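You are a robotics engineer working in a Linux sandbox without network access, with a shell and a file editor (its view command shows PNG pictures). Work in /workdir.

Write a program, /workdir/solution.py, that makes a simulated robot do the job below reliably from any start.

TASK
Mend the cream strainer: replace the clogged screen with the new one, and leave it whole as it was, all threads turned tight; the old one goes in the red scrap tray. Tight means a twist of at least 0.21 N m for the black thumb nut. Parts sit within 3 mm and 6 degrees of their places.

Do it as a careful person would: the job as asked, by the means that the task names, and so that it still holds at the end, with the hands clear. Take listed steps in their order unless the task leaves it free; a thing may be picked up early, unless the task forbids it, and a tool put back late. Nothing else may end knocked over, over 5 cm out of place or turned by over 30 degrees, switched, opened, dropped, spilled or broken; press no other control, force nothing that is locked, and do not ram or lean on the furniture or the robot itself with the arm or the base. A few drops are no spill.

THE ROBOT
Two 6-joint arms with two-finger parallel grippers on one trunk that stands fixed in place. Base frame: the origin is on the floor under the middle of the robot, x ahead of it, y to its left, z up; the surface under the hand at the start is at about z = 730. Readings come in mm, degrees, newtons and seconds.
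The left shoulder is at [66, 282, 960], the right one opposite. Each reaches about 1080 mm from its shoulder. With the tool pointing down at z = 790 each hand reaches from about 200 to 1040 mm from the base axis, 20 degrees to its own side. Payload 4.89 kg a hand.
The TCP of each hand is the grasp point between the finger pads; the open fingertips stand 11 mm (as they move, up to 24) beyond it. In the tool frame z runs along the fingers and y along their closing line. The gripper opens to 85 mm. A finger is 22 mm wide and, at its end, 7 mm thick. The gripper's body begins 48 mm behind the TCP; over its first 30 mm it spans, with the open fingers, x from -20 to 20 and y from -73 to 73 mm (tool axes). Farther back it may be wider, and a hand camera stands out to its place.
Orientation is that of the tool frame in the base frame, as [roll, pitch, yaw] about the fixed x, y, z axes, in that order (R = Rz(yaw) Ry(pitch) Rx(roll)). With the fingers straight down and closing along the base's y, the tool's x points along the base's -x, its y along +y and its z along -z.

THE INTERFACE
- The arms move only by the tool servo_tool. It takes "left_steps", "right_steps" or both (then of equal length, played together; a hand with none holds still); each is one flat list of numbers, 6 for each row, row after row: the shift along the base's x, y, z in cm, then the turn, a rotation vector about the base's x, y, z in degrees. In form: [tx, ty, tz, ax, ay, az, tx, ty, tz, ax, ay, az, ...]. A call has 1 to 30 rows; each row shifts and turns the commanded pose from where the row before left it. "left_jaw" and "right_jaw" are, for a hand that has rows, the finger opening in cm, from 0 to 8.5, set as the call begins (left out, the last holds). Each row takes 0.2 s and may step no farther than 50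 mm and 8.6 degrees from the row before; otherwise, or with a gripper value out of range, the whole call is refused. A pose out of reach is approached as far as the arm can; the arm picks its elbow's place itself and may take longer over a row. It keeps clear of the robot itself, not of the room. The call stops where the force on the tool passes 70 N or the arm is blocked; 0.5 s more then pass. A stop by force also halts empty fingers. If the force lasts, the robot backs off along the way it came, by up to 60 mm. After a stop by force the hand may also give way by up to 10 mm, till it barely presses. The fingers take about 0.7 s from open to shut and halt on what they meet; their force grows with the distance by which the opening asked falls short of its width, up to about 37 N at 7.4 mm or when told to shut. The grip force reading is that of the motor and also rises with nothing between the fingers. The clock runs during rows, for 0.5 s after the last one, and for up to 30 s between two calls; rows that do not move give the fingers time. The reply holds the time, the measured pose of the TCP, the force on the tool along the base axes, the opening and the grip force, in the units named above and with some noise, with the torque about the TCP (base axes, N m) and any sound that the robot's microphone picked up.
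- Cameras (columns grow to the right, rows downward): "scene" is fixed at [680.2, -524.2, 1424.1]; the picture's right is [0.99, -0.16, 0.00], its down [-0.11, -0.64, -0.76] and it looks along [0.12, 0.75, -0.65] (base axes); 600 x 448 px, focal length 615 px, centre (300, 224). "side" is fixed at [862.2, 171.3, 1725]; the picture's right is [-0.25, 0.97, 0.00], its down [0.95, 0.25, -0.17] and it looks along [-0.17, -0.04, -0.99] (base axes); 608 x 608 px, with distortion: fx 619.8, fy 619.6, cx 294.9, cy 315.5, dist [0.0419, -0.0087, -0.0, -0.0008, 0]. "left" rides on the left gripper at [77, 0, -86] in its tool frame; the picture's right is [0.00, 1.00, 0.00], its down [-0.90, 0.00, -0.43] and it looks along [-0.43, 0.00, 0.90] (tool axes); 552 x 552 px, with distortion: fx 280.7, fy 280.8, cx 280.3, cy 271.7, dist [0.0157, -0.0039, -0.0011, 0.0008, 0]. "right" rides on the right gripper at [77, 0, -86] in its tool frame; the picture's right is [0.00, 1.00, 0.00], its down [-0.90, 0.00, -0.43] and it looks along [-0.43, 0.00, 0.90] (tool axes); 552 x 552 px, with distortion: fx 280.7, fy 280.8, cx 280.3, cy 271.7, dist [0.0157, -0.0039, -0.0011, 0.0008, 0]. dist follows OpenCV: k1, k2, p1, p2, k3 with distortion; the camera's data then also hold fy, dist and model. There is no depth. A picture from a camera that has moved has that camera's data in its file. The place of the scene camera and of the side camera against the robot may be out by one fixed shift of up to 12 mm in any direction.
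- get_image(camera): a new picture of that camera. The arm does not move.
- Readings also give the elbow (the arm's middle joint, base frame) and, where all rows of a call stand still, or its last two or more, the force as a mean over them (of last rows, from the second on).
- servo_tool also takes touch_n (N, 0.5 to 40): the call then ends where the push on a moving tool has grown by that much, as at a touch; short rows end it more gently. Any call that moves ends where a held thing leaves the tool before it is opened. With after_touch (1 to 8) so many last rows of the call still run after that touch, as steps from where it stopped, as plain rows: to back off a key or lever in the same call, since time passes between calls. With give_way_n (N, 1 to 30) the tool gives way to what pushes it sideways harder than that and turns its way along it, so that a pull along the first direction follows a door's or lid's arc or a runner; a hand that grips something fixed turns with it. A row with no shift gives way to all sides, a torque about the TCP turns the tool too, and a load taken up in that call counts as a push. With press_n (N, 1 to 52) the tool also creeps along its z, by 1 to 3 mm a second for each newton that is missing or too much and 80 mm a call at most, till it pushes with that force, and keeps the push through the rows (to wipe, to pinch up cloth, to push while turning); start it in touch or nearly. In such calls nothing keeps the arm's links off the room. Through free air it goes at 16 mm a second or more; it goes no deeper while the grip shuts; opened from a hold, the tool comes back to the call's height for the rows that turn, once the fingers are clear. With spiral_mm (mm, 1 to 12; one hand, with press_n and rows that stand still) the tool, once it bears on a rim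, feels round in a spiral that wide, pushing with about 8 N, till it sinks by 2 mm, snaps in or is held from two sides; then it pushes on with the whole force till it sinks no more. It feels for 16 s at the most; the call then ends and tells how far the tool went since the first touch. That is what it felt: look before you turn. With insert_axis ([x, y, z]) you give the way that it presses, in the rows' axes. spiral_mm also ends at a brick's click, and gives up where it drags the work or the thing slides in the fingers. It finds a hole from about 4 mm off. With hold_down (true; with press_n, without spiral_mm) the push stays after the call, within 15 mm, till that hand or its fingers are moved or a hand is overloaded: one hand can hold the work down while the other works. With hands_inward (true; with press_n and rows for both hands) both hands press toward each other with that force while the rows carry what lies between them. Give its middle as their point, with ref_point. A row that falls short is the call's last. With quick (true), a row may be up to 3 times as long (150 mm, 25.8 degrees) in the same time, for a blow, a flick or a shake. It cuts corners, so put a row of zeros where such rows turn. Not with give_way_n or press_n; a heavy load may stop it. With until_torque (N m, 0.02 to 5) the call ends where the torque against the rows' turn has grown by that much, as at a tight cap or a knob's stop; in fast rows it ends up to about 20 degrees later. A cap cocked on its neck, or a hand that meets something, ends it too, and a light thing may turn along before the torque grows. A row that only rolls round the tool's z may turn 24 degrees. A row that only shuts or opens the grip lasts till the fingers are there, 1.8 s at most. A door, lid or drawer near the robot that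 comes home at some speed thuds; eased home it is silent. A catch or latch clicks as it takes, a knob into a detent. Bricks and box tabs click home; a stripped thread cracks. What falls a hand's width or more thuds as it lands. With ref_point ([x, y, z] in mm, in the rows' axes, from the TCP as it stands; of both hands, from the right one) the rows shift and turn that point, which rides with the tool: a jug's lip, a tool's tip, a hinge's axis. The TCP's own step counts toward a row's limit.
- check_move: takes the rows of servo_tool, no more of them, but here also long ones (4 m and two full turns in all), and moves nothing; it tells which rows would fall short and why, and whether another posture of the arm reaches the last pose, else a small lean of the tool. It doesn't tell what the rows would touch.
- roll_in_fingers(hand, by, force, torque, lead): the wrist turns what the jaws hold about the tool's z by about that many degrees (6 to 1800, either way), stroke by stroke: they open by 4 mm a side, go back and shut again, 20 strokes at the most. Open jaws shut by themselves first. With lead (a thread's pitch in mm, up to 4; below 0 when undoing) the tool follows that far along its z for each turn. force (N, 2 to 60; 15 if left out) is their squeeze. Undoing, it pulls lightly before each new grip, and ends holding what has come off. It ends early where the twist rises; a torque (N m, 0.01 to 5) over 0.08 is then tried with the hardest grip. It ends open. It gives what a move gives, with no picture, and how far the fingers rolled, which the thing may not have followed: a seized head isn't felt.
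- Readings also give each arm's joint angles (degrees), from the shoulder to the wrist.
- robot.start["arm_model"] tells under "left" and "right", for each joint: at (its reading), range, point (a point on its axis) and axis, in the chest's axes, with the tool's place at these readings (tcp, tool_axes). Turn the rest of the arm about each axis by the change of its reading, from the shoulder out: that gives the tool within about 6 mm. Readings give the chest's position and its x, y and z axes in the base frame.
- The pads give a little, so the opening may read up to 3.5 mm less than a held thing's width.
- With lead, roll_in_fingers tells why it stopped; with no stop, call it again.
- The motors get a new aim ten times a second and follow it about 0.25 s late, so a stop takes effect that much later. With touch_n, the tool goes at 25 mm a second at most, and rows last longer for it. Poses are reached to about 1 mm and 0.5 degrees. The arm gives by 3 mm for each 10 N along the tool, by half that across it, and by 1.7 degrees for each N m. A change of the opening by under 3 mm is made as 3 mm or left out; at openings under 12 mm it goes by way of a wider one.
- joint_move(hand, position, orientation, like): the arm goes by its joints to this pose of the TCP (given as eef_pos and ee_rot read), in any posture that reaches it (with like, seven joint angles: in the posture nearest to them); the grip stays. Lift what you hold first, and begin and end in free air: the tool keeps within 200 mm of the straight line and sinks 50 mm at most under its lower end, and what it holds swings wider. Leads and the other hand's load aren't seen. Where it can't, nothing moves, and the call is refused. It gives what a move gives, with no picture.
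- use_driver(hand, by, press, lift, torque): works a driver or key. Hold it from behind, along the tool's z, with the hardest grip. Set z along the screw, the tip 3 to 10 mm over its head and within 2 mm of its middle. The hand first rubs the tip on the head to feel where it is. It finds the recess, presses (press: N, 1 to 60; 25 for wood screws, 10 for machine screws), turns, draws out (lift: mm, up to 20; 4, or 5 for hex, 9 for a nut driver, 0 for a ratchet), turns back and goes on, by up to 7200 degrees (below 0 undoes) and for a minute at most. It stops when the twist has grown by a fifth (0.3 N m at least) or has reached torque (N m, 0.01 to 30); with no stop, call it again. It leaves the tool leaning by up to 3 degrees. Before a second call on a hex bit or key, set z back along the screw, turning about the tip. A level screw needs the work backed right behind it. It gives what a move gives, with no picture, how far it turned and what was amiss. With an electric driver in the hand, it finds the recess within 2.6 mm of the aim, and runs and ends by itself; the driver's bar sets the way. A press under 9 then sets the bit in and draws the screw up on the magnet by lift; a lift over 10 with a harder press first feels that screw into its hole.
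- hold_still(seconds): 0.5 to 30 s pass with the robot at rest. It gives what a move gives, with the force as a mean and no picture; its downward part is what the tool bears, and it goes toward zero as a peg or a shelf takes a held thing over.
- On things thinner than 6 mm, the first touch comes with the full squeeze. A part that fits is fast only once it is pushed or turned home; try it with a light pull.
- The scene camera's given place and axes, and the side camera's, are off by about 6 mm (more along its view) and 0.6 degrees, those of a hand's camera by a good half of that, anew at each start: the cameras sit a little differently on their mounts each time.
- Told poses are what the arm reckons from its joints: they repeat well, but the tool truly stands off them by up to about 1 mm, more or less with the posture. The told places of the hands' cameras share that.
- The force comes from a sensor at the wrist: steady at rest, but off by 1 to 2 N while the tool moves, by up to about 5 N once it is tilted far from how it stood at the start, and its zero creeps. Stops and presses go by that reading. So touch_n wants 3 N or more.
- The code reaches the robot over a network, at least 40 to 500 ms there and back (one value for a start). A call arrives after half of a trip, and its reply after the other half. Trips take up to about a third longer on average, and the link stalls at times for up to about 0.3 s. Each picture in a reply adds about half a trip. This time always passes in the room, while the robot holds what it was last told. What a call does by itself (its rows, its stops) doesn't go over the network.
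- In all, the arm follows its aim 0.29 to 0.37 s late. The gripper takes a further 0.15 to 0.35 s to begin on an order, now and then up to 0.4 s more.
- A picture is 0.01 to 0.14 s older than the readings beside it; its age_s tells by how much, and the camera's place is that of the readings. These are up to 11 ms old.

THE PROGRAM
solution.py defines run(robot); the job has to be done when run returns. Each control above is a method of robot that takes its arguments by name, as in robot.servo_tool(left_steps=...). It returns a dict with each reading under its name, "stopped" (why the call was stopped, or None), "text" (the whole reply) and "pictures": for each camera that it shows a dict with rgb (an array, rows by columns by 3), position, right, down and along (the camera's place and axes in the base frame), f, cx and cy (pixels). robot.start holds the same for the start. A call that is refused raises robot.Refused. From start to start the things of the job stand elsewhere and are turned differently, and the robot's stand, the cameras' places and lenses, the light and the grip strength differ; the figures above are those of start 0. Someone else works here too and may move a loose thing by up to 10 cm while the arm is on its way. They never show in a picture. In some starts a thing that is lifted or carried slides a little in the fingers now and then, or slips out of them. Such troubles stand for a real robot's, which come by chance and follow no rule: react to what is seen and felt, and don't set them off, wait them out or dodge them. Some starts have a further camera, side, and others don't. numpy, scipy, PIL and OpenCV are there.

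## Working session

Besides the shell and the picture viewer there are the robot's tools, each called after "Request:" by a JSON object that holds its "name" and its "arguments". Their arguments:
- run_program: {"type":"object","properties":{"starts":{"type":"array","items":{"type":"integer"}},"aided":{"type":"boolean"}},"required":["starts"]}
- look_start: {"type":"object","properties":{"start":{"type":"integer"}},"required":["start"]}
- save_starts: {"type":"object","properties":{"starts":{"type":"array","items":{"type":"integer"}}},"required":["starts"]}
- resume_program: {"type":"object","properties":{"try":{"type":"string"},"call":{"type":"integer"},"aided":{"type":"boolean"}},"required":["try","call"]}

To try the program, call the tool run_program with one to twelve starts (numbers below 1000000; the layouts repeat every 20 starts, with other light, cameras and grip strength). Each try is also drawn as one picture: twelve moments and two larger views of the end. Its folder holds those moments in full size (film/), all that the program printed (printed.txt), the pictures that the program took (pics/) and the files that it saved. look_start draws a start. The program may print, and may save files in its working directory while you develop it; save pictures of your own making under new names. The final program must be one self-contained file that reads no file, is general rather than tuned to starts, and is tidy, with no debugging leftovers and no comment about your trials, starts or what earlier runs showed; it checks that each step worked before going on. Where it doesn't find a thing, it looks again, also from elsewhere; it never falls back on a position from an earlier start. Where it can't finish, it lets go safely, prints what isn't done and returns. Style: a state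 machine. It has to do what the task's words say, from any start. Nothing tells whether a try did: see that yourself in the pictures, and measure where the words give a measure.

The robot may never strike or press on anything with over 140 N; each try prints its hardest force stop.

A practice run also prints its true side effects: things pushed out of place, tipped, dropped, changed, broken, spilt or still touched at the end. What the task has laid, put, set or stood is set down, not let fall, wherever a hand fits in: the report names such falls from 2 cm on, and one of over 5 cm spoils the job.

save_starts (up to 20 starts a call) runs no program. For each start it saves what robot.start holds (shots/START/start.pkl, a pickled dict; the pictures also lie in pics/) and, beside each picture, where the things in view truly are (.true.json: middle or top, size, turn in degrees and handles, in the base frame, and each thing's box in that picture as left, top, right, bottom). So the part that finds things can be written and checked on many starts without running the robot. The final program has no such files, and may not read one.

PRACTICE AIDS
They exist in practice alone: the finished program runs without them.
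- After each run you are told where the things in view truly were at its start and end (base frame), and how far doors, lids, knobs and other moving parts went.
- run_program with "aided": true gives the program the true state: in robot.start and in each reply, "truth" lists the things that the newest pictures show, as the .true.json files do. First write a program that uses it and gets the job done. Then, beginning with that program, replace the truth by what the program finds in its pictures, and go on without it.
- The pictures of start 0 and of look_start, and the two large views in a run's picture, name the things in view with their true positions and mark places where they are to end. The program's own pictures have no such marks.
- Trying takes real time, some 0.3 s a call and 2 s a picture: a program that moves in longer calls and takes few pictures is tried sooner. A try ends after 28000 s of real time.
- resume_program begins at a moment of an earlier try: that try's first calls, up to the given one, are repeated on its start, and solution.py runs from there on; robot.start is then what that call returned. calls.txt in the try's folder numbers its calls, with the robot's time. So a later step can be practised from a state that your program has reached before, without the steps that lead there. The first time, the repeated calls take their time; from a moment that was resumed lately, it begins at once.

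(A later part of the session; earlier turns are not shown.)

```bash
cd /workdir && ls && wc -l src/*.py && cat build.sh
```

```text
build.sh
dev_shim.py
dv.py
exp1.py
lib0.py
mont.py
pics
runs
shots
sm.sh
sol.py
solution.py
src
start0
t1.py
t2.py
t3.py
t4.py
t5.py
tmp
   17 src/00_head.py
  204 src/10_geometry.py
   80 src/20_parts.py
   42 src/25_gripper.py
  233 src/30_vision.py
   45 src/35_bench.py
  170 src/40_hand.py
  193 src/50_workplace.py
  327 src/60_handling.py
  190 src/70_job.py
 1501 total
#!/bin/bash
# build.sh: sol.py only; build.sh dev [extra.py]: solution.py with shim; build.sh final: solution.py pure
cd /workdir; cat src/*.py | python3 -c "
import sys,re
s=sys.stdin.read(); s=re.sub(r'\n+(# -{20,})',r'\n\n\n\1',s); open('sol.py','w').write(s)"
python3 -m pyflakes sol.py 2>/dev/null
[ "$1" = dev ] && cat sol.py dev_shim.py $2 > solution.py
[ "$1" = final ] && cp sol.py solution.py
python3 -c "import sol"; awk 'length>120{print FILENAME": "FNR" too long"}' sol.py; exit 0
```

```bash
cd /workdir && cat src/00_head.py src/10_geometry.py src/20_parts.py src/25_gripper.py
```

```text
"""Mend the cream strainer: take it apart, scrap the clogged screen, and build it up again with the new one.

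The hand cameras find each thing by laying its edges on the pictures. Every contact is made under a
force or torque guard. The job itself is the state machine in class Job, at the end of the file.
Lengths are in mm, angles in degrees, forces in N and torques in N m.
"""
import itertools
import math
from dataclasses import dataclass
from enum import Enum
from functools import cached_property, lru_cache

import cv2
import numpy as np
from scipy import ndimage
from scipy.spatial import ConvexHull
from scipy.spatial.transform import Rotation

# ---------------------------------------------------------------- geometry

UP = np.array([0.0, 0.0, 1.0])
TONES = ("hollow", "black", "white", "brown", "red", "grey")


def unit(v):
    return v / np.linalg.norm(v, axis=-1, keepdims=True)


def rotation(vector):
    """The matrix of a rotation vector in degrees."""
    return cv2.Rodrigues(np.radians(np.asarray(vector, float)))[0]


def rotation_vector(matrix):
    return Rotation.from_matrix(matrix).as_rotvec(degrees=True)


def angle_between(a, b):
    return math.degrees(math.acos(np.clip(unit(a) @ unit(b), -1, 1)))


def wrap(angle, period=360):
    return (angle + period / 2) % period - period / 2


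def heading(vector):
    return math.degrees(math.atan2(vector[1], vector[0]))


def apart(a, b):
    """The level distance between points."""
    return np.linalg.norm(a[..., :2] - b[..., :2], axis=-1)


def ramp(values, low, high):
    return np.clip((values - low) / (high - low), 0, 1)


def box(x, y, z):
    return np.array(list(itertools.product(x, y, z)), float)


class Pose:
    """A rigid placement: axes R (as columns) and origin t in mm."""

    def __init__(self, R=None, t=(0, 0, 0)):
        self.R = np.eye(3) if R is None else R
        self.t = np.array(t, float)

    @classmethod
    def upright(cls, x, y, z, yaw=0):
        return cls(rotation(UP * yaw), (x, y, z))

    def __mul__(self, other):
        return Pose(self.R @ other.R, self(other.t))

    def __call__(self, points):
        return np.asarray(points, float) @ self.R.T + self.t

    def inverse(self):
        return Pose(self.R.T, -self.R.T @ self.t)

    def shifted(self, by):
        return Pose(self.R, self.t + by)

    def at_height(self, z):
        return Pose(self.R, (self.t[0], self.t[1], z))

    def nudged(self, x, pivot=(0, 0, 0)):
        """Shifted by x[:3] and turned by x[3:] (outer axes) about its own point pivot."""
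        turn, point = rotation(x[3:]), self(pivot)
        return Pose(turn @ self.R, point + x[:3] + turn @ (self.t - point))

    @property
    def axis(self):
        return self.R[:, 2]

    @property
    def yaw(self):
        return heading(self.R[:, 0])

    @property
    def tilt(self):
        return angle_between(self.axis, UP)


def circle(radius, x=0.0, y=0.0):
    angles = np.linspace(0, 2 * np.pi, int(np.clip(3 * radius, 16, 48)), endpoint=False)
    return np.c_[x + radius * np.cos(angles), y + radius * np.sin(angles)]


def hull(*outlines):
    points = np.vstack(outlines)
    return points[ConvexHull(points).vertices]


def slab(length, width, corner):
    a, b = length / 2 - corner, width / 2 - corner
    return hull(*(circle(corner, i * a, j * b) for i in (-1, 1) for j in (-1, 1)))


def loop_samples(outline, z, spacing=3.0):
    """Points along a closed outline at height z, and the outline's direction at each."""
    closed = np.vstack([outline, outline[:1]])
    run = np.r_[0, np.cumsum(np.linalg.norm(np.diff(closed, axis=0), axis=1))]
    stations = np.linspace(0, run[-1], max(16, int(run[-1] / spacing)), endpoint=False)

    def at(s):
        return np.column_stack([np.interp(s % run[-1], run, c) for c in closed.T] + [np.full(len(s), z)])

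    return at(stations), unit(at(stations + 1.5) - at(stations - 1.5))


class Solid:
    """A convex outline drawn out along z, with the tones of its wall and ends."""

    def __init__(self, outline, low, high, wall=None, ends=None, rims=(True, True)):
        self.outline, self.low, self.high = outline, low, high
        self.wall, self.ends, self.rims = wall, ends, rims
        sides = unit(np.roll(outline, -1, axis=0) - outline)
        outward = np.c_[sides[:, 1], -sides[:, 0], np.zeros(len(sides))]
        self.normals = np.vstack([outward, UP, -UP])
        self.offsets = np.r_[np.sum(outward[:, :2] * outline, axis=1), high, -low]
        self.corners = np.vstack([np.c_[outline, np.full(len(outline), z)] for z in (low, high)])

    def moved(self, x=0.0, y=0.0, z=0.0):
        return Solid(self.outline + (x, y), self.low + z, self.high + z, self.wall, self.ends, self.rims)

    def distance(self, points):
        return np.max(points @ self.normals.T - self.offsets, axis=-1)

    def hides(self, points, eye):
        slope = (eye - points) @ self.normals.T + 1e-9
        reach = (self.offsets - 0.25 - points @ self.normals.T) / slope
        enters = np.where(slope < 0, reach, 0).max(axis=1)
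        return enters < np.where(slope > 0, reach, 1).min(axis=1)

    def flanks(self, eye):
        """Points on the two lines where the wall turns away from the eye."""
        facing = self.normals[:-2] @ eye > self.offsets[:-2]
        corners = self.outline[facing != np.roll(facing, 1)]
        heights = np.arange(self.low + 1.5, self.high - 1, 3.0)
        return np.array([(*c, z) for c in corners for z in heights]).reshape(-1, 3)

    def toned_spots(self):
        """(point, outward normal, tone) for spots spread over the faces that have a tone."""
        rim, along = loop_samples(self.outline, 0, 8.0)
        middle = rim.mean(axis=0)
        spots = []
        if self.wall:
            count = max(1, round((self.high - self.low) / 14))
            for z in self.low + (np.arange(count) + 0.5) * (self.high - self.low) / count:
                spots += [(p + UP * z, np.cross(d, UP), self.wall) for p, d in zip(rim, along)]
        if self.ends:
            for z, normal in ((self.low, -UP), (self.high, UP)):
                spots += [(middle + 0.7 * (p - middle) + UP * z, normal, self.ends) for p in rim]
        return spots


class Shape:
    """Solids and flat marks (outline, z), with the origin in the middle of the foot."""

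    def __init__(self, solids, marks=()):
        self.solids, self.marks = solids, marks
        loops = [(s.outline, z) for s in solids for z, drawn in zip((s.low, s.high), s.rims) if drawn]
        samples = [loop_samples(*loop) for loop in loops + list(marks)]
        self.points = np.vstack([s[0] for s in samples])
        self.directions = np.vstack([s[1] for s in samples])
        spots = [spot for s in solids for spot in s.toned_spots()]
        self.spots = np.array([s[0] for s in spots]).reshape(-1, 3)
        self.spot_normals = np.array([s[1] for s in spots]).reshape(-1, 3)
        self.spot_tones = np.array([TONES.index(s[2]) for s in spots], int)
        self.corners = np.vstack([s.corners for s in solids])
        self.height = self.corners[:, 2].max()
        self.middle = UP * self.height / 2
        self.radius = np.linalg.norm(self.corners - self.middle, axis=1).max()

    def distance(self, points):
        return np.min([s.distance(points) for s in self.solids], axis=0)

    def hides(self, points, eye):
        return np.any([s.hides(points, eye) for s in self.solids], axis=0)

    def edges(self, eye, most=1000):
        """The edge points that an eye sees, and the edges' directions."""
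        flanks = np.vstack([np.empty((0, 3))] + [s.flanks(eye) for s in self.solids if any(s.rims)])
        every = math.ceil((len(self.points) + len(flanks)) / most)
        points = np.vstack([self.points, flanks])[::every]
        directions = np.vstack([self.directions, np.tile(UP, (len(flanks), 1))])[::every]
        seen = ~self.hides(points, eye)
        return points[seen], directions[seen]

    def toned(self, eye):
        """The toned spots that an eye sees, and their tones."""
        facing = np.sum(unit(eye - self.spots) * self.spot_normals, axis=1) > 0.35
        seen = facing & ~self.hides(self.spots, eye)
        return self.spots[seen], self.spot_tones[seen]

    def resting(self, R, xy, level):
        """The pose with these axes that has its middle over xy and its lowest point on a level."""
        return Pose(R, (*(xy[:2] - (R @ self.middle)[:2]), level - (self.corners @ R[2]).min()))

# ---------------------------------------------------------------- the things

STUD = 58.0            # the studs' distance from the strainer's axis
FLANGE_TOP = 78.0      # heights are above the bench
COVER_TOP = 84.0
DOME_TOP = 112.0
STUD_TOP = 98.0
THREAD_START = 91.0    # the foot of a nut that sits loose on its stud
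SCREEN_SEAT = 22.0
SCREEN_TOP = 92.0
TRAY_FLOOR = 4.0
PITCH = 1.25
FLANGE = hull(circle(27), circle(13, -STUD), circle(13, STUD))

NUT = Shape([Solid(circle(8), 0, 25.5, rims=(True, False)), Solid(circle(13.7), 25.5, 36, "black", "black")],
            [(circle(4.25), 36)])
COVER = Shape([Solid(FLANGE, 0, 6), Solid(circle(24), 6, 31.6), Solid(circle(21.6), 31.6, 34, rims=(False, True))],
              [(circle(4.9, x), 6) for x in (-STUD, STUD)])
RETAINER = Shape([Solid(circle(16), 0, 8, rims=(True, False)),
                  Solid(circle(18.4), 8, 11, ends="white"), Solid(circle(8), 11, 23, ends="white")])
NEW_SCREEN = Shape([Solid(circle(18.5), 0, 70, "grey", "hollow")], [(circle(16.85), z) for z in (0, 70)])
OLD_SCREEN = Shape([Solid(circle(18.6), 0, 70, "brown", "brown")], [(circle(16.85), z) for z in (0, 70)])
TRAY = Shape([Solid(slab(121, 101, 6), 0, TRAY_FLOOR, ends="red", rims=(False, False))]
             + [Solid(slab(124, 3, 1), 0, 30, rims=(False, False)).moved(y=y) for y in (-52.5, 52.5)]
             + [Solid(slab(3, 104, 1), 0, 30, rims=(False, False)).moved(x=x) for x in (-62.5, 62.5)],
             [(slab(128, 108, 9), 30), (slab(122, 102, 6), 30)])
BODY = Shape([Solid(slab(123.6, 83.6, 5), 0, 5, rims=(False, True)), Solid(circle(26), 5, 70, rims=(True, False)),
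              Solid(FLANGE, 70, FLANGE_TOP)]
             + [Solid(circle(3.8, x), FLANGE_TOP, STUD_TOP, rims=(True, False)) for x in (-STUD, STUD)])
WHOLE_STRAINER = Shape(BODY.solids[:2] + [Solid(FLANGE, 70, COVER_TOP)]
                       + [solid.moved(z=FLANGE_TOP) for solid in COVER.solids[1:]]
                       + [solid.moved(x=x, z=COVER_TOP) for x in (-STUD, STUD) for solid in NUT.solids],
                       [(circle(4.25, x), COVER_TOP + NUT.height) for x in (-STUD, STUD)])


@dataclass(eq=False)
class Thing:
    name: str
    shape: Shape
    is_round: bool = False
    rests: tuple = (0,)        # the tilts at which it can rest on a flat surface
    pose: Pose = None          # None while its place isn't known
    bar: float = 0.45          # the agreement at which a picture counts as showing it

    @property
    def middle(self):
        return self.pose(self.shape.middle)

    @property
    def corners(self):
        return self.pose(self.shape.corners)

    def orientations(self):
        """The axes it can rest with, in steps that move its outline by a few mm."""
        step = math.degrees(7 / self.shape.radius)
        for tilt in self.rests:
            span = 360 if tilt % 180 else step if self.is_round else 180
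            for yaw in np.arange(0, span, step):
                yield rotation(UP * yaw) @ rotation((tilt, 0, 0))


@dataclass(eq=False)
class Part(Thing):
    seat: tuple = (0, 0, 0)    # its foot when fitted, in the strainer's axes
    entry: float = 0.0         # its foot's height as it first meets the strainer
    hold: float = 0.0          # the TCP's height over its foot when it is gripped upright
    width: float = 0.0         # ... and its width there
    waists: tuple = ()         # (height over its foot, width) of the places to grip it by when fallen
    tolerated: float = 3.0     # the crowding up to which it is tipped where it lies


def thumb_nut(name, x):
    return Part(name, NUT, True, (0, 77, 180), seat=(x, 0, COVER_TOP), entry=STUD_TOP,
                hold=40, width=28, waists=((30.5, 28), (9, 16)))


def screen(name, shape):
    return Part(name, shape, True, (0, 90), seat=(0, 0, SCREEN_SEAT), entry=FLANGE_TOP,
                hold=81.5, width=37, waists=((48, 37), (22, 37)))

# ---------------------------------------------------------------- the gripper

def pointing_down(yaw, lean=0):
    """Tool axes with the fingers down. At yaw 0 the camera is on the robot's side; a lean raises it."""
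    return rotation(UP * yaw) @ np.diag([-1.0, 1.0, -1.0]) @ rotation((0, lean, 0))


def tool_yaw(pose):
    return heading(pose.R[:, 1]) - 90


def fingertip(opening):
    """How far the fingertips stand beyond the TCP."""
    return float(np.interp(opening, (0, 15, 28, 37, 48, 60, 72, 85), (24, 24.3, 23.6, 22.8, 21.3, 18.9, 15.6, 11)))


def wide_for(width):
    """The opening with which the fingers pass over a width."""
    return min(width + 14, 85)


def gripper_blocks(opening):
    """Convex blocks (their corners, tool axes) that enclose the pads, their links and the palm."""
    tip, gap = fingertip(opening), opening / 2
    blocks = [box((-21, 21), (-45, 45), (-62, -48))]
    for side in (-1, 1):
        blocks.append(box((-11, 11), (side * gap, side * (gap + 8)), (tip - 38, tip)))
        blocks.append(box((-8, 8), (side * (gap + 6), side * (gap + 16)), (tip - 38, tip - 7)))
        blocks.append(np.vstack([box((-20, 20), (side * (gap + 1), side * (gap + 32)), (tip - 37,)),
                                 box((-20, 20), (side * 3, side * (gap / 2 + 54)), (-60,))]))
    return blocks


@lru_cache
def gripper_points(opening):
    """Points spread over the gripper, its camera and the wrist (tool axes)."""
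    housings = [box((62, 98), (-14, 14), (-114, -78)), box((-54, -38), (-20, 20), (-118, -82))]
    points = [a + share * (b - a) for block in gripper_blocks(opening) + housings
              for a, b in itertools.combinations(block, 2) for share in (0, 0.5, 1)]
    wrist = [(*xy, z) for xy in circle(45)[::4] for z in range(-290, -80, 40)]
    return np.unique(np.round(points + wrist, 1), axis=0)
```

```bash
cd /workdir && cat src/30_vision.py src/35_bench.py
```

```text
# ---------------------------------------------------------------- vision

FAINTEST_EDGE, CLEAR_EDGE = 0.008, 0.03     # change of shade per pixel
EDGE_DIRECTIONS = 8
NEAR_SPANS = (3, 2, 1.5, 1.5)               # how far, in pixels, each round of a fit looks for edges
MIDDLE_SPANS = (5, 4) + NEAR_SPANS
FAR_SPANS = (8, 7, 6) + MIDDLE_SPANS


def told_camera(picture):
    axes = np.column_stack([picture[key] for key in ("right", "down", "along")])
    return Pose(Rotation.from_matrix(axes).as_matrix(), picture["position"])


class View:
    """An undistorted picture of a hand's camera, with the tool's pose as it was taken."""

    def __init__(self, picture, tool, mount, opening, bench_colour=None):
        self.tool, self.mount = tool, mount
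        self.focal = np.array([picture["f"], picture.get("fy", picture["f"])])
        self.centre = np.array([picture["cx"], picture["cy"]])
        matrix = np.array([[self.focal[0], 0, self.centre[0]], [0, self.focal[1], self.centre[1]], [0, 0, 1]])
        raw = np.asarray(picture["rgb"], np.float32)
        self.size = np.array(raw.shape[1::-1])
        maps = cv2.initUndistortRectifyMap(matrix, np.array(picture.get("dist", np.zeros(5)), float), None, matrix,
                                           tuple(int(n) for n in self.size), cv2.CV_32FC1)
        self.rgb = cv2.remap(raw, *maps, cv2.INTER_CUBIC, borderMode=cv2.BORDER_REPLICATE).clip(0, 255)
        self.open = np.zeros(raw.shape[:2], np.uint8)
        self.open[6:-6, 6:-6] = 1
        for block in gripper_blocks(opening):
            self.paint(self.open, tool(block), 0)
        if bench_colour is None:
            bench_colour = np.median(self.rgb[self.size[1] // 4:][self.open[self.size[1] // 4:] > 0], axis=0)
        self.bench_colour = bench_colour
        self.shade = cv2.GaussianBlur(np.sqrt((self.rgb + 10) / (bench_colour + 10)).astype(np.float32), (0, 0), 0.7)

    @property
    def camera(self):
        return self.tool * self.mount

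    def pixels(self, points):
        """Where points given in the camera's axes fall in the picture."""
        return points[..., :2] / np.maximum(points[..., 2:], 1) * self.focal + self.centre - 0.5

    def project(self, points):
        return self.pixels(self.camera.inverse()(points))

    def on_level(self, pixels, z):
        """Where the rays of pixels meet a height."""
        camera = self.camera
        rays = np.c_[(pixels + 0.5 - self.centre) / self.focal, np.ones(len(pixels))] @ camera.R.T
        return camera.t + rays * (z - camera.t[2]) / np.minimum(rays[:, 2:], -0.01)

    def paint(self, mask, corners, value, border=3):
        """Fill the part of a mask that a convex body covers."""
        outline = cv2.convexHull(self.project(corners).round().astype(np.int32))
        cv2.fillConvexPoly(mask, outline, value)
        cv2.polylines(mask, [outline], True, value, border)

    def cells(self, pixels):
        """Rows and columns of pixels; those outside fall on the closed border."""
        cells = np.clip(np.rint(pixels).astype(int), 0, self.size - 1)
        return cells[..., 1], cells[..., 0]

    def shows(self, points, others=()):
        """Which points (camera's axes) are hidden neither by the gripper nor by the other things."""
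        shown, camera = self.open[self.cells(self.pixels(points))] > 0, self.camera
        for other in others:
            own_axes = other.pose.inverse() * camera
            shown &= ~other.shape.hides(own_axes(points), own_axes.t)
        return shown

    def sample(self, image, pixels):
        grid = pixels.astype(np.float32)
        return cv2.remap(image, grid[..., 0], grid[..., 1], cv2.INTER_CUBIC, borderMode=cv2.BORDER_REPLICATE)

    def edge_normals(self, seen_from, points, directions):
        """Pixels and unit normals of a shape's edges; seen_from is its pose in the camera's axes."""
        pixels = self.pixels(seen_from(points))
        along = unit(self.pixels(seen_from(points + directions)) - pixels + 1e-9)
        return pixels, np.c_[-along[:, 1], along[:, 0]]

    def nearest_edges(self, pixels, normals, span):
        """For each pixel the offset along its normal to the likeliest edge, and how distinct that is."""
        steps = np.arange(-span - 1, span + 1.01, 0.5)
        line = pixels[:, None] + steps[None, :, None] * normals[:, None]
        sideways = np.c_[normals[:, 1], -normals[:, 0]][:, None]
        profile = sum(self.sample(self.shade, line + k * sideways) for k in (-1, 0, 1)) / 3
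        slope = np.sqrt(np.mean((profile[:, 2:] - profile[:, :-2]) ** 2, axis=2))
        before, here, after = slope[:, :-2], slope[:, 1:-1], slope[:, 2:]
        peaks = (here >= before) & (here > after) & (here > FAINTEST_EDGE)
        merit = peaks * np.sqrt(here) * np.exp(-0.7 * (steps[2:-2] / span) ** 2)
        best = np.arange(len(pixels)), merit.argmax(axis=1)
        a, b, c = before[best], here[best], after[best]
        offsets = steps[2:-2][best[1]] + peaks[best] * 0.25 * (a - c) / np.minimum(a - 2 * b + c, -1e-9)
        return offsets, peaks[best] * np.minimum(b / CLEAR_EDGE, 1)

    @cached_property
    def edge_maps(self):
        """For each direction of the normal, how distinct an edge lies at or beside each pixel."""
        dx, dy = (cv2.Sobel(self.shade, cv2.CV_32F, i, 1 - i, scale=1 / 8) for i in (1, 0))
        slopes = [np.sqrt(np.mean((dx * math.cos(a) + dy * math.sin(a)) ** 2, axis=2))
                  for a in np.arange(EDGE_DIRECTIONS) * np.pi / EDGE_DIRECTIONS]
        maps = [ramp(slope - 1.5 * slopes[i - EDGE_DIRECTIONS // 2], FAINTEST_EDGE / 2, CLEAR_EDGE * 0.7)
                for i, slope in enumerate(slopes)]
        return np.array([cv2.dilate(m, np.ones((3, 3), np.uint8)) for m in maps])

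    @cached_property
    def tone_maps(self):
        """For each of TONES, how well each pixel has it."""
        colour = cv2.GaussianBlur(self.shade, (0, 0), 1.0) ** 2
        light = colour.mean(axis=2)
        reddish, yellowish = colour[..., 0] / colour[..., 1], colour[..., 1] / colour[..., 2]
        grey = ramp(np.maximum(np.abs(np.log(reddish)), np.abs(np.log(yellowish))), 0.3, 0.15)
        red = ramp(reddish / yellowish, 1.15, 1.35) * ramp(reddish, 1.25, 1.45)
        brown = ramp(reddish, 1.0, 1.1) * ramp(yellowish, 1.05, 1.2)
        return np.array([ramp(light, 0.6, 0.35), grey * ramp(light, 0.9, 0.65), grey * ramp(light, 0.4, 0.8),
                         brown, red, grey])

    @cached_property
    def plain(self):
        """The pixels that look like bare bench."""
        smooth = cv2.GaussianBlur(self.shade.mean(axis=2), (0, 0), 1.0)
        slope = np.hypot(*(cv2.Sobel(smooth, cv2.CV_32F, i, 1 - i, scale=1 / 8) for i in (1, 0)))
        return ((slope < 0.012) & (smooth > 0.55) & (self.tone_maps[TONES.index("grey")] > 0.7)).astype(np.uint8)


def adjust(shape, views, seen_from, spread, spans, others=()):
    """Lay a shape's edges on those of the pictures.

    seen_from(x, view) is the shape's pose in that view's camera axes for the unknowns x, which are
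    expected to be zero give or take spread. Returns x.
    """
    spread = np.asarray(spread, float)
    x, free = np.zeros(len(spread)), np.flatnonzero(spread)
    for span in spans:
        slopes, misses, strengths = [], [], []
        for view in views:
            pose = seen_from(x, view)
            points, directions = shape.edges(pose.inverse().t)
            shown = view.shows(pose(points), others)
            if shown.sum() < 8:
                continue
            points = points[shown]
            pixels, normals = view.edge_normals(pose, points, directions[shown])
            miss, strength = view.nearest_edges(pixels, normals, span)
            moved = [view.pixels(seen_from(x + 0.01 * np.eye(len(x))[i], view)(points)) for i in free]
            slopes.append(np.column_stack([100 * np.sum((m - pixels) * normals, axis=1) for m in moved]))
            misses.append(miss)
            strengths.append(strength)
        if not slopes:
            break
        slope, miss, strength = np.vstack(slopes), np.concatenate(misses), np.concatenate(strengths)
        step = np.zeros(len(free))
        for _ in range(4):
            weight = strength / (1 + ((miss - slope @ step) / (span / 3)) ** 2) / (span / 2) ** 2
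            normal = (slope.T * weight) @ slope + np.diag(spread[free] ** -2)
            step = np.linalg.solve(normal, (slope.T * weight) @ miss - x[free] / spread[free] ** 2)
        x[free] += step
    return x


def refine(shape, pose, views, spread, spans, others=()):
    """The pose near the given one that fits the pictures best."""
    def seen_from(x, view):
        return view.camera.inverse() * pose.nudged(x, shape.middle)

    return pose.nudged(adjust(shape, views, seen_from, spread, spans, others), shape.middle)


def agreement(shape, pose, views, others=()):
    """From 0 to 1, how well the pictures show the shape's edges and tones at this pose."""
    edges, tones, total = [], [], 0
    for view in views:
        seen_from = view.camera.inverse() * pose
        eye = seen_from.inverse().t
        points, directions = shape.edges(eye)
        total += len(points) / len(views)
        shown = view.shows(seen_from(points), others)
        if shown.any():
            pixels, normals = view.edge_normals(seen_from, points[shown], directions[shown])
            miss, strength = view.nearest_edges(pixels, normals, 2)
            aligned = view.edge_maps[(direction_bins(normals), *view.cells(pixels))]
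            edges += list((strength * np.minimum(aligned * 3, 1)) ** 0.5 * ramp(np.abs(miss), 1.5, 0.7))
        spots, wanted = shape.toned(eye)
        shown = view.shows(seen_from(spots), others)
        tones += list(view.tone_maps[(wanted[shown], *view.cells(view.pixels(seen_from(spots[shown]))))])
    found = sum(edges) / max(len(edges), 0.4 * total * min(len(views), 3), 1)
    return found * min(1, 0.2 + np.mean(tones)) if tones else found


def direction_bins(normals):
    return np.rint(np.arctan2(normals[:, 1], normals[:, 0]) / np.pi * EDGE_DIRECTIONS).astype(int) % EDGE_DIRECTIONS


def stand_outs(shape, view, orientations, level, near, radius, covered=()):
    """(merit, pose) of the best-looking poses on a level, by a sweep over one picture."""
    usable = view.open.copy()
    for corners in covered:
        view.paint(usable, corners, 0, 1)
    edge_maps = np.array([m - 0.6 * cv2.blur(m, (21, 21)) for m in view.edge_maps]) * usable
    tone_maps, to_camera, found = view.tone_maps * usable, view.camera.inverse(), []
    tile = np.mgrid[0:60:2.5, 0:60:2.5].reshape(2, -1).T

    def mean_at(maps, layers, points, shifts):
        cells = view.cells(view.pixels(points[None] + shifts[:, None]))
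        return maps[(layers, *cells)].sum(axis=1) / np.maximum(usable[cells].sum(axis=1), 0.7 * len(points))

    for R in orientations:
        height = shape.resting(R, np.zeros(2), level)(shape.middle)[2]
        for corner in np.mgrid[0:view.size[0]:60, 0:view.size[1]:60].reshape(2, -1).T:
            places = view.on_level(corner + tile, height)
            places = places[(apart(places, near) < radius) & (view.open[view.cells(corner + tile)] > 0)]
            if not len(places):
                continue
            seen_from = to_camera * shape.resting(R, places.mean(axis=0), level)
            eye, shifts = seen_from.inverse().t, (places - places.mean(axis=0)) @ to_camera.R.T
            spots, tones = shape.toned(eye)
            toned = mean_at(tone_maps, tones, seen_from(spots), shifts) if len(spots) else np.ones(len(places))
            likely = toned > 0.45
            if not likely.any():
                continue
            points, directions = shape.edges(eye, 130)
            bins = direction_bins(view.edge_normals(seen_from, points, directions)[1])
            merit = mean_at(edge_maps, bins, seen_from(points), shifts[likely]) * (0.2 + toned[likely])
            found.append((merit.max(), shape.resting(R, places[likely][merit.argmax()], level)))
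    return found


def alike(shape, a, b):
    """Whether two poses are about the same, as far as pictures tell."""
    return np.linalg.norm(a(shape.middle) - b(shape.middle)) < 8 and angle_between(a.axis, b.axis) < 25


class Bench:
    """The bench's bare area. Whatever else stands on it is an obstacle that leans away as it rises."""

    CELL, HALF = 3.0, 170

    def __init__(self, views, strainer, known):
        self.z = strainer.t[2]
        self.corner = strainer.t[:2] - self.CELL * self.HALF
        cells = np.moveaxis(np.mgrid[0:2 * self.HALF, 0:2 * self.HALF], 0, -1)
        self.grid = np.dstack([self.corner + self.CELL * cells, np.full(cells.shape[:2], self.z)])
        bare = self.distance_to(known) < 15
        for view in views:
            passable = view.plain.copy()
            for thing in known:
                for solid in thing.shape.solids:
                    view.paint(passable, thing.pose(solid.corners), 1, 15)
            seen = view.cells(view.project(self.grid))
            areas = ndimage.label(cv2.morphologyEx((passable & view.open)[seen], cv2.MORPH_OPEN, self.disc(15)))[0]
            bare |= (areas > 0) & (areas == areas[self.HALF, self.HALF]) & (view.plain[seen] > 0)
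        bare = cv2.morphologyEx(bare.astype(np.uint8), cv2.MORPH_CLOSE, self.disc(7))
        self.room = self.CELL * (ndimage.distance_transform_edt(bare) - ndimage.distance_transform_edt(1 - bare))

    @staticmethod
    def disc(cells):
        return cv2.getStructuringElement(cv2.MORPH_ELLIPSE, (cells, cells))

    def cells(self, points):
        return np.clip(np.rint((points[..., :2] - self.corner) / self.CELL).astype(int), 0, 2 * self.HALF - 1)

    def distance_to(self, things):
        """For each cell, how far it is from the nearest of these things, seen from above."""
        free = np.ones(self.grid.shape[:2], np.uint8)
        for thing in things:
            cv2.fillConvexPoly(free, cv2.convexHull(self.cells(thing.corners)[:, ::-1].astype(np.int32)), 0)
        return self.CELL * ndimage.distance_transform_edt(free)

    def margin(self, points, room=None):
        """How far points lie inside the bare area, or the values of another map at them."""
        cells = self.cells(points)
        return (self.room if room is None else room)[cells[..., 0], cells[..., 1]]

    def distance(self, points):
        return self.margin(points) + 0.6 * np.maximum(points[..., 2] - self.z - 15, 0)
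```

```bash
cd /workdir && cat src/40_hand.py src/50_workplace.py
```

```text
# ---------------------------------------------------------------- the hands

STILL = np.zeros(6)
MOST_TWIST = 150       # of the tool's yaw against the direction from the arm's base
ROLL_LIMIT = 155       # of the last joint, in strokes


class Setback(Exception):
    """A step didn't work. lost is the thing whose place is no longer known, if any."""

    def __init__(self, what, lost=None):
        super().__init__(what)
        self.lost = lost


class Hand:
    """One arm with its gripper and camera, and the part that it holds."""

    def __init__(self, robot, side):
        self.robot, self.side, self.reading = robot, side, robot.start
        model = robot.start["arm_model"][side]
        self.base = np.add(robot.start["chest position"], model["point"][0])
        self.roll_sense = -np.sign(np.dot(model["axis"][-1], model["tool_axes"][2]))
        self.rest = Pose(pointing_down(0), self.base + (390, 0, 90))
        self.told_mount = self.mount = self.pose.inverse() * told_camera(robot.start["pictures"][side])
        self.bench_colour = None
        self.strainer = None       # the strainer's pose as this arm reckons it
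        self.load = None
        self.held_width = None
        self.in_hand = None        # the load's pose in the tool's axes
        self.sighted = None        # ... and as the camera last made it out

    def read(self, name):
        return self.reading[f"{self.side}_{name}"]

    @property
    def pose(self):
        return Pose(Rotation.from_euler("xyz", self.read("ee_rot"), degrees=True).as_matrix(), self.read("eef_pos"))

    @property
    def opening(self):
        return self.read("opening")

    def twist(self, pose):
        return wrap(tool_yaw(pose) - heading(pose.t - self.base))

    def spare_reach(self, pose):
        """How far the arm stays short of a safe stretch at this pose."""
        wrist = pose((0, 0, -242)) - self.base
        return 805 - math.hypot(math.sqrt(max(wrist[0] ** 2 + wrist[1] ** 2 - 134 ** 2, 0)) - 100, wrist[2])

    def reaches(self, point, height):
        return self.spare_reach(Pose(pointing_down(0), (*point[:2], height))) > 0

    def within_reach(self, pose):
        while self.spare_reach(pose) < 0:
            pose = pose.shifted(10 * unit(self.base - pose.t))
        return pose

    def play(self, rows, jaw=None, **guard):
        """Run rows (mm and degrees). Returns whether the guard ended them."""
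        settings = dict(guard) if jaw is None else {**guard, f"{self.side}_jaw": jaw / 10}
        for first in range(0, len(rows), 30):
            steps = np.array(rows[first:first + 30]) * (0.1, 0.1, 0.1, 1, 1, 1)
            self.reading = self.robot.servo_tool(**{f"{self.side}_steps": steps.ravel().tolist()}, **settings)
            stopped = self.reading["stopped"]
            if self.load:
                self.follow_load(slipped="left the tool" in (stopped or ""))
            if stopped and guard and "asked" in stopped:
                return True
            if stopped:
                raise Setback(stopped)
        return False

    def follow_load(self, slipped):
        part = self.load
        part.pose = self.pose * self.in_hand
        if slipped or self.opening < self.held_width - 4:
            self.load = None
            raise Setback(f"the {part.name} slipped out of the fingers", part)

    def move(self, target, step=40, jaw=None, **guard):
        """Go straight to a pose, turning the way that the wrist allows. Returns whether the guard ended it."""
        start = self.pose
        swing = (self.twist(target) - self.twist(start)
                 + wrap(heading(target.t - self.base) - heading(start.t - self.base)))
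        lean = rotation_vector(rotation(-UP * swing) @ target.R @ start.R.T)
        turn_step = 4 if self.load else 8
        count = math.ceil(max(np.linalg.norm(target.t - start.t) / step,
                              math.hypot(swing, np.linalg.norm(lean)) / turn_step, 1))
        axes = [rotation(UP * swing * i / count) @ rotation(lean * i / count) for i in range(count + 1)]
        rows = [np.r_[(target.t - start.t) / count, rotation_vector(b @ a.T)] for a, b in zip(axes, axes[1:])]
        if self.play(rows if guard else rows + [STILL], jaw, **guard):
            return True
        if np.linalg.norm(target.t - self.pose.t) > 8:
            raise Setback(f"the {self.side} hand fell short of its aim")
        return False

    def error(self, target):
        return np.r_[target.t - self.pose.t, rotation_vector(target.R @ self.pose.R.T)]

    def settle(self, target):
        """Go to a pose and take out what is left of the error."""
        if np.abs(self.error(target)).max() > 1.5:
            self.move(target, 15)
        for _ in range(2):
            if np.abs(self.error(target)).max() > 0.45:
                self.play([0.6 * self.error(target), STILL])

    def feel(self, shift, step=1.5, force=5):
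        """Shift until something resists. Returns whether something did."""
        count = math.ceil(np.linalg.norm(shift) / step)
        return self.play([np.r_[shift / count, 0, 0, 0]] * count, touch_n=force)

    def spin(self, angle, step=22, **guard):
        """Roll about the tool's axis, anticlockwise seen from above. Returns whether the guard ended it."""
        count = max(1, math.ceil(abs(angle) / step))
        return self.play([np.r_[0, 0, 0, -self.pose.axis * angle / count]] * count, **guard)

    def wind_up(self, sense):
        """Roll back as far as the wrist goes, ready for a stroke in this sense."""
        self.spin(-sense * ROLL_LIMIT - self.roll_sense * self.read("joint angles")[-1])

    def grip(self, part, width):
        """Shut the fingers on a part that lies between them."""
        self.play([STILL], jaw=max(width - 12, 0))
        if not width - 4 < self.opening < width + 3:
            self.play([STILL], jaw=wide_for(max(width, self.opening)))
            raise Setback(f"the fingers didn't close on the {part.name}", part)
        in_hand = self.pose.inverse() * part.pose
        if width == part.width and part.pose.tilt < 6:
            in_hand.t[1] = 0
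        self.load, self.held_width, self.in_hand, self.sighted = part, self.opening, in_hand, None

    def release(self):
        self.load = None
        self.play([STILL], jaw=wide_for(self.held_width))

    def look(self, past_load=True):
        picture = self.robot.get_image(camera=self.side)["pictures"][self.side]
        tool = told_camera(picture) * self.told_mount.inverse()
        view = View(picture, tool, self.mount, self.opening, self.bench_colour)
        self.bench_colour = view.bench_colour
        if self.load and past_load:
            view.paint(view.open, self.load.corners, 0, 13)
        return view

    def sight_load(self, others):
        """Look at the load. If it has slid in the fingers since the last look, allow for that."""
        part, view, before = self.load, self.look(past_load=False), self.sighted or self.in_hand
        pivot, to_camera = before.inverse()(UP * 12), self.mount.inverse()

        def seen_from(x, _=None):
            return to_camera * before.nudged(x, pivot)

        spread = (2, 0.5, 2, 0.3, 3, 0 if part.is_round else 3)
        fits = [before.nudged(adjust(part.shape, [view], seen_from, spread, spans, others), pivot)
                for spans in (NEAR_SPANS, FAR_SPANS)]
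        scores = [agreement(part.shape, view.tool * fit, [view], others) for fit in fits]
        now = fits[int(scores[1] > scores[0] + 0.03)]
        if self.sighted:
            if max(scores) < 0.7 * part.bar:
                raise Setback(f"the {part.name} has shifted too far in the fingers")
            pixels = [view.pixels((to_camera * pose)(part.shape.points)) for pose in (before, now)]
            if np.linalg.norm(pixels[1] - pixels[0], axis=1).mean() < 1.2:
                return
            self.in_hand = now * before.inverse() * self.in_hand
            part.pose = self.pose * self.in_hand
        self.sighted = now

# ---------------------------------------------------------------- finding things

NOMINAL_BENCH = 730.0
HIGH, LOW = 300, 170   # the TCP's heights over the bench for wide and for close pictures
CARRY = 215            # ... and the greatest at which anything is carried
SEARCH_OFFSETS = ((0, 0), (0, 0), (0, 170), (0, -170), (-130, 0), (110, 0), (0, 330), (0, -330))


class Workplace:
    """What is known of the things on the bench, and the ways to look at them."""

    def __init__(self, robot):
        self.robot = robot
        self.hands = [Hand(robot, "left"), Hand(robot, "right")]
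        self.hand = self.hands[0]
        self.z = NOMINAL_BENCH
        self.bench = None
        self.body = Thing("strainer", BODY)
        self.tray = Thing("scrap tray", TRAY)
        self.nuts = [thumb_nut("first thumb nut", STUD), thumb_nut("second thumb nut", -STUD)]
        self.cover = Part("cover", COVER, False, (0, 180), seat=(0, 0, FLANGE_TOP), entry=STUD_TOP,
                          hold=35, width=48, waists=((3, 54),))
        self.retainer = Part("retainer", RETAINER, True, (0, 73, 131, 180), seat=(0, 0, SCREEN_TOP - 8),
                             entry=SCREEN_TOP, hold=38, width=16, waists=((9.5, 37),))
        self.old_screen = screen("clogged screen", OLD_SCREEN)
        self.new_screen = screen("new screen", NEW_SCREEN)
        self.assembly = [*self.nuts, self.cover, self.retainer, self.old_screen]
        self.things = [self.body, self.tray, self.new_screen, *self.assembly]

    def others(self, thing=None):
        """The things with a known place, but for this one and the load."""
        return [other for other in self.things if other.pose and other not in (thing, self.hand.load)]

    def seat(self, part):
        return self.body.pose * Pose(t=part.seat)

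    def on_strainer(self, part):
        return part.corners[:, 2].min() > self.z + 15 and apart(part.middle, self.body.middle) < 75

    def in_tray(self, part):
        return np.all(np.abs(self.tray.pose.inverse()(part.corners)[:, :2]) < (63, 53))

    def use(self, hand):
        """Work with this hand from now on; the other one gets out of the way."""
        if hand is not self.hand:
            self.travel(self.hand.rest)
            self.hand = hand
            self.body.pose = hand.strainer or self.body.pose

    def travel(self, target, jaw=None):
        """Rise until the hand and its load clear everything, and cross to a pose or to above it."""
        hand = self.hand
        points = gripper_points(15)
        if hand.load:
            points = np.vstack([points, hand.in_hand(hand.load.shape.corners)])
        top = max((other.corners[:, 2].max() for other in self.others()), default=self.z + LOW)
        height = top + 15 - min((points @ R[2]).min() for R in (hand.pose.R, target.R))
        if hand.pose.t[2] < height - 2:
            hand.move(hand.pose.at_height(height), 20)
        hand.move(target.at_height(max(height, target.t[2])), 25 if hand.load else 40, jaw)

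    def look_from(self, place, height, yaw):
        pose = self.hand.within_reach(Pose(pointing_down(yaw), (*place[:2], self.z + height)))
        self.travel(pose, None if self.hand.load else 85)
        return self.hand.look()

    def look_round(self, place, height):
        """Three pictures from above a place, with the camera on three sides of it."""
        side = 1 if wrap(tool_yaw(self.hand.pose)) > 0 else -1
        return [self.look_from(place, height, side * yaw) for yaw in (90, 0, -90)]

    def confirm(self, thing, view=None):
        """Check in a picture that a thing is where it is thought to be, and correct its place."""
        views, others, shape = [view or self.hand.look()], self.others(thing), thing.shape
        seen_from = views[0].camera.inverse() * thing.pose
        if np.mean(views[0].shows(seen_from(shape.edges(seen_from.inverse().t)[0]), others)) < 0.2:
            return
        spread = (3, 3, 0, 0, 0, 0 if thing.is_round and thing.pose.tilt < 6 else 3)
        poses = [refine(shape, thing.pose, views, spread, spans, others) for spans in (NEAR_SPANS, FAR_SPANS)]
        score, pose = max(((agreement(shape, pose, views, others), pose) for pose in poses), key=lambda fit: fit[0])
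        if score < thing.bar:
            raise Setback(f"the {thing.name} isn't where it was", thing)
        thing.pose = pose

    def guesses(self, thing, views, near, radius):
        """The poses that look most like a thing: on the bench, on the strainer's top or in its seat."""
        shape, others, orientations = thing.shape, self.others(thing), list(thing.orientations())
        covered = [other.pose(solid.corners) for other in others if other is not self.tray
                   for solid in other.shape.solids if solid.high > 5]
        sweeps, poses = [(self.z, near, radius, covered)], []
        if isinstance(thing, Part) and self.bench and apart(near, self.body.middle) < radius + 70:
            top = COVER_TOP if self.cover in others and self.on_strainer(self.cover) else FLANGE_TOP
            sweeps.append((self.z + top, self.body.middle, 70, ()))
            poses = [self.seat(thing).shifted(UP * rise) for rise in (0, 7)]
        found = [entry for view in views for sweep in sweeps for entry in stand_outs(shape, view, orientations, *sweep)]
        for _, pose in sorted(found, key=lambda entry: -entry[0]):
            middle = pose(shape.middle)
            taken = any(other.shape.distance(other.pose.inverse()(middle)) < 0 for other in others)
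            astray = self.bench and thing is not self.tray and self.bench.margin(middle) < -35
            if not taken and not astray and not any(alike(shape, pose, other) for other in poses):
                poses.append(pose)
            if len(poses) == 14:
                break
        return poses

    def pick_out(self, thing, views, near, radius):
        """The pose at which these pictures show a thing, or None."""
        shape, others = thing.shape, self.others(thing)
        best, best_score = None, thing.bar
        for pose in self.guesses(thing, views, near, radius):
            slack = 5 if pose.tilt > 6 else 0
            pose = refine(shape, pose, views, (5, 5, 2, slack, slack, 5), MIDDLE_SPANS, others)
            score = agreement(shape, pose, views, others)
            if score > best_score:
                best, best_score = pose, score
        if best and abs(best(shape.corners)[:, 2].min() - self.z) < 2.5:
            return shape.resting(best.R, best(shape.middle), self.z)
        return best

    def search(self, thing):
        """Find a thing, first from above where it last was and then from elsewhere."""
        last = (thing if thing.pose else self.body).middle
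        for offset in SEARCH_OFFSETS:
            place = last + (*offset, 0)
            pose = self.pick_out(thing, self.look_round(place, HIGH), place, 280)
            if pose:
                place = pose(thing.shape.middle)
                pose = self.pick_out(thing, self.look_round(place, LOW), place, 30)
            if pose:
                if thing.pose and alike(thing.shape, pose, thing.pose):
                    thing.bar *= 0.8       # it hadn't moved, so it is merely hard to see
                thing.pose = pose
                return
        raise Setback(f"the {thing.name} is nowhere to be seen", thing)

    def fit_camera(self, views, free_height):
        """Fit the strainer's pose and the true place of this hand's camera to pictures from several sides."""
        strainer, mount = self.body.pose, self.hand.mount
        x = adjust(WHOLE_STRAINER, views,
                   lambda x, view: (view.tool * mount.nudged(x[6:])).inverse() * strainer.nudged(x[:6]),
                   (5, 5, 10 * free_height, 0, 0, 2, 3, 3, 3, 0.5, 0.5, 0.5), FAR_SPANS)
        self.place_strainer(strainer.nudged(x[:6]))
        self.set_mount(mount.nudged(x[6:]), views)

    def centre_camera(self, views):
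        """Take out the camera's sideways error, which shows as the strainer circling when the hand turns."""
        strainer, seen = self.body.pose, []
        for view in views:
            found = stand_outs(WHOLE_STRAINER, view, [strainer.R], self.z, strainer.t, 30)
            if not found:
                raise Setback("the strainer isn't where it seemed to be")
            seen.append(max(found, key=lambda entry: entry[0])[1].t[:2])
        terms = np.vstack([np.c_[np.eye(2), -view.tool.R[:2, :2]] for view in views])
        x = np.linalg.lstsq(terms, np.concatenate(seen), rcond=None)[0]
        self.place_strainer(Pose(strainer.R, (*x[:2], self.z)))
        self.set_mount(self.hand.mount.shifted((*x[2:], 0)), views)

    def set_mount(self, mount, views):
        for owner in (self.hand, *views):
            owner.mount = mount

    def place_strainer(self, pose):
        self.body.pose, self.z = pose, pose.t[2]
        for part in self.assembly:
            part.pose = self.seat(part)

    def touch_cover(self):
        """Take the bench's height from a touch on the cover."""
        hand, opening = self.hand, 20
        over = Pose(pointing_down(0), self.body.pose(UP * (DOME_TOP + fingertip(opening) + 12)))
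        self.travel(over, opening)
        hand.move(over, 10)
        if not hand.feel(-UP * 24, 1, 4):
            raise Setback("the fingers didn't meet the cover")
        self.place_strainer(self.body.pose.at_height(hand.pose.t[2] - fingertip(opening) - DOME_TOP))

    def calibrate(self, gauge_height):
        """Calibrate the hand's camera on the whole strainer. Returns the pictures that served."""
        views = self.look_round(self.body.middle, HIGH)
        self.centre_camera(views)
        self.fit_camera(views, gauge_height)
        if agreement(WHOLE_STRAINER, self.body.pose, views) < 0.55:
            raise Setback("the strainer isn't where it seemed to be")
        views += self.look_round(self.body.middle, LOW)
        if gauge_height:
            self.fit_camera(views, True)
            self.touch_cover()
        self.fit_camera(views, False)
        if agreement(WHOLE_STRAINER, self.body.pose, views) < 0.55:
            raise Setback(f"the {self.hand.side} camera couldn't be calibrated")
        self.hand.strainer = self.body.pose
        return views
```

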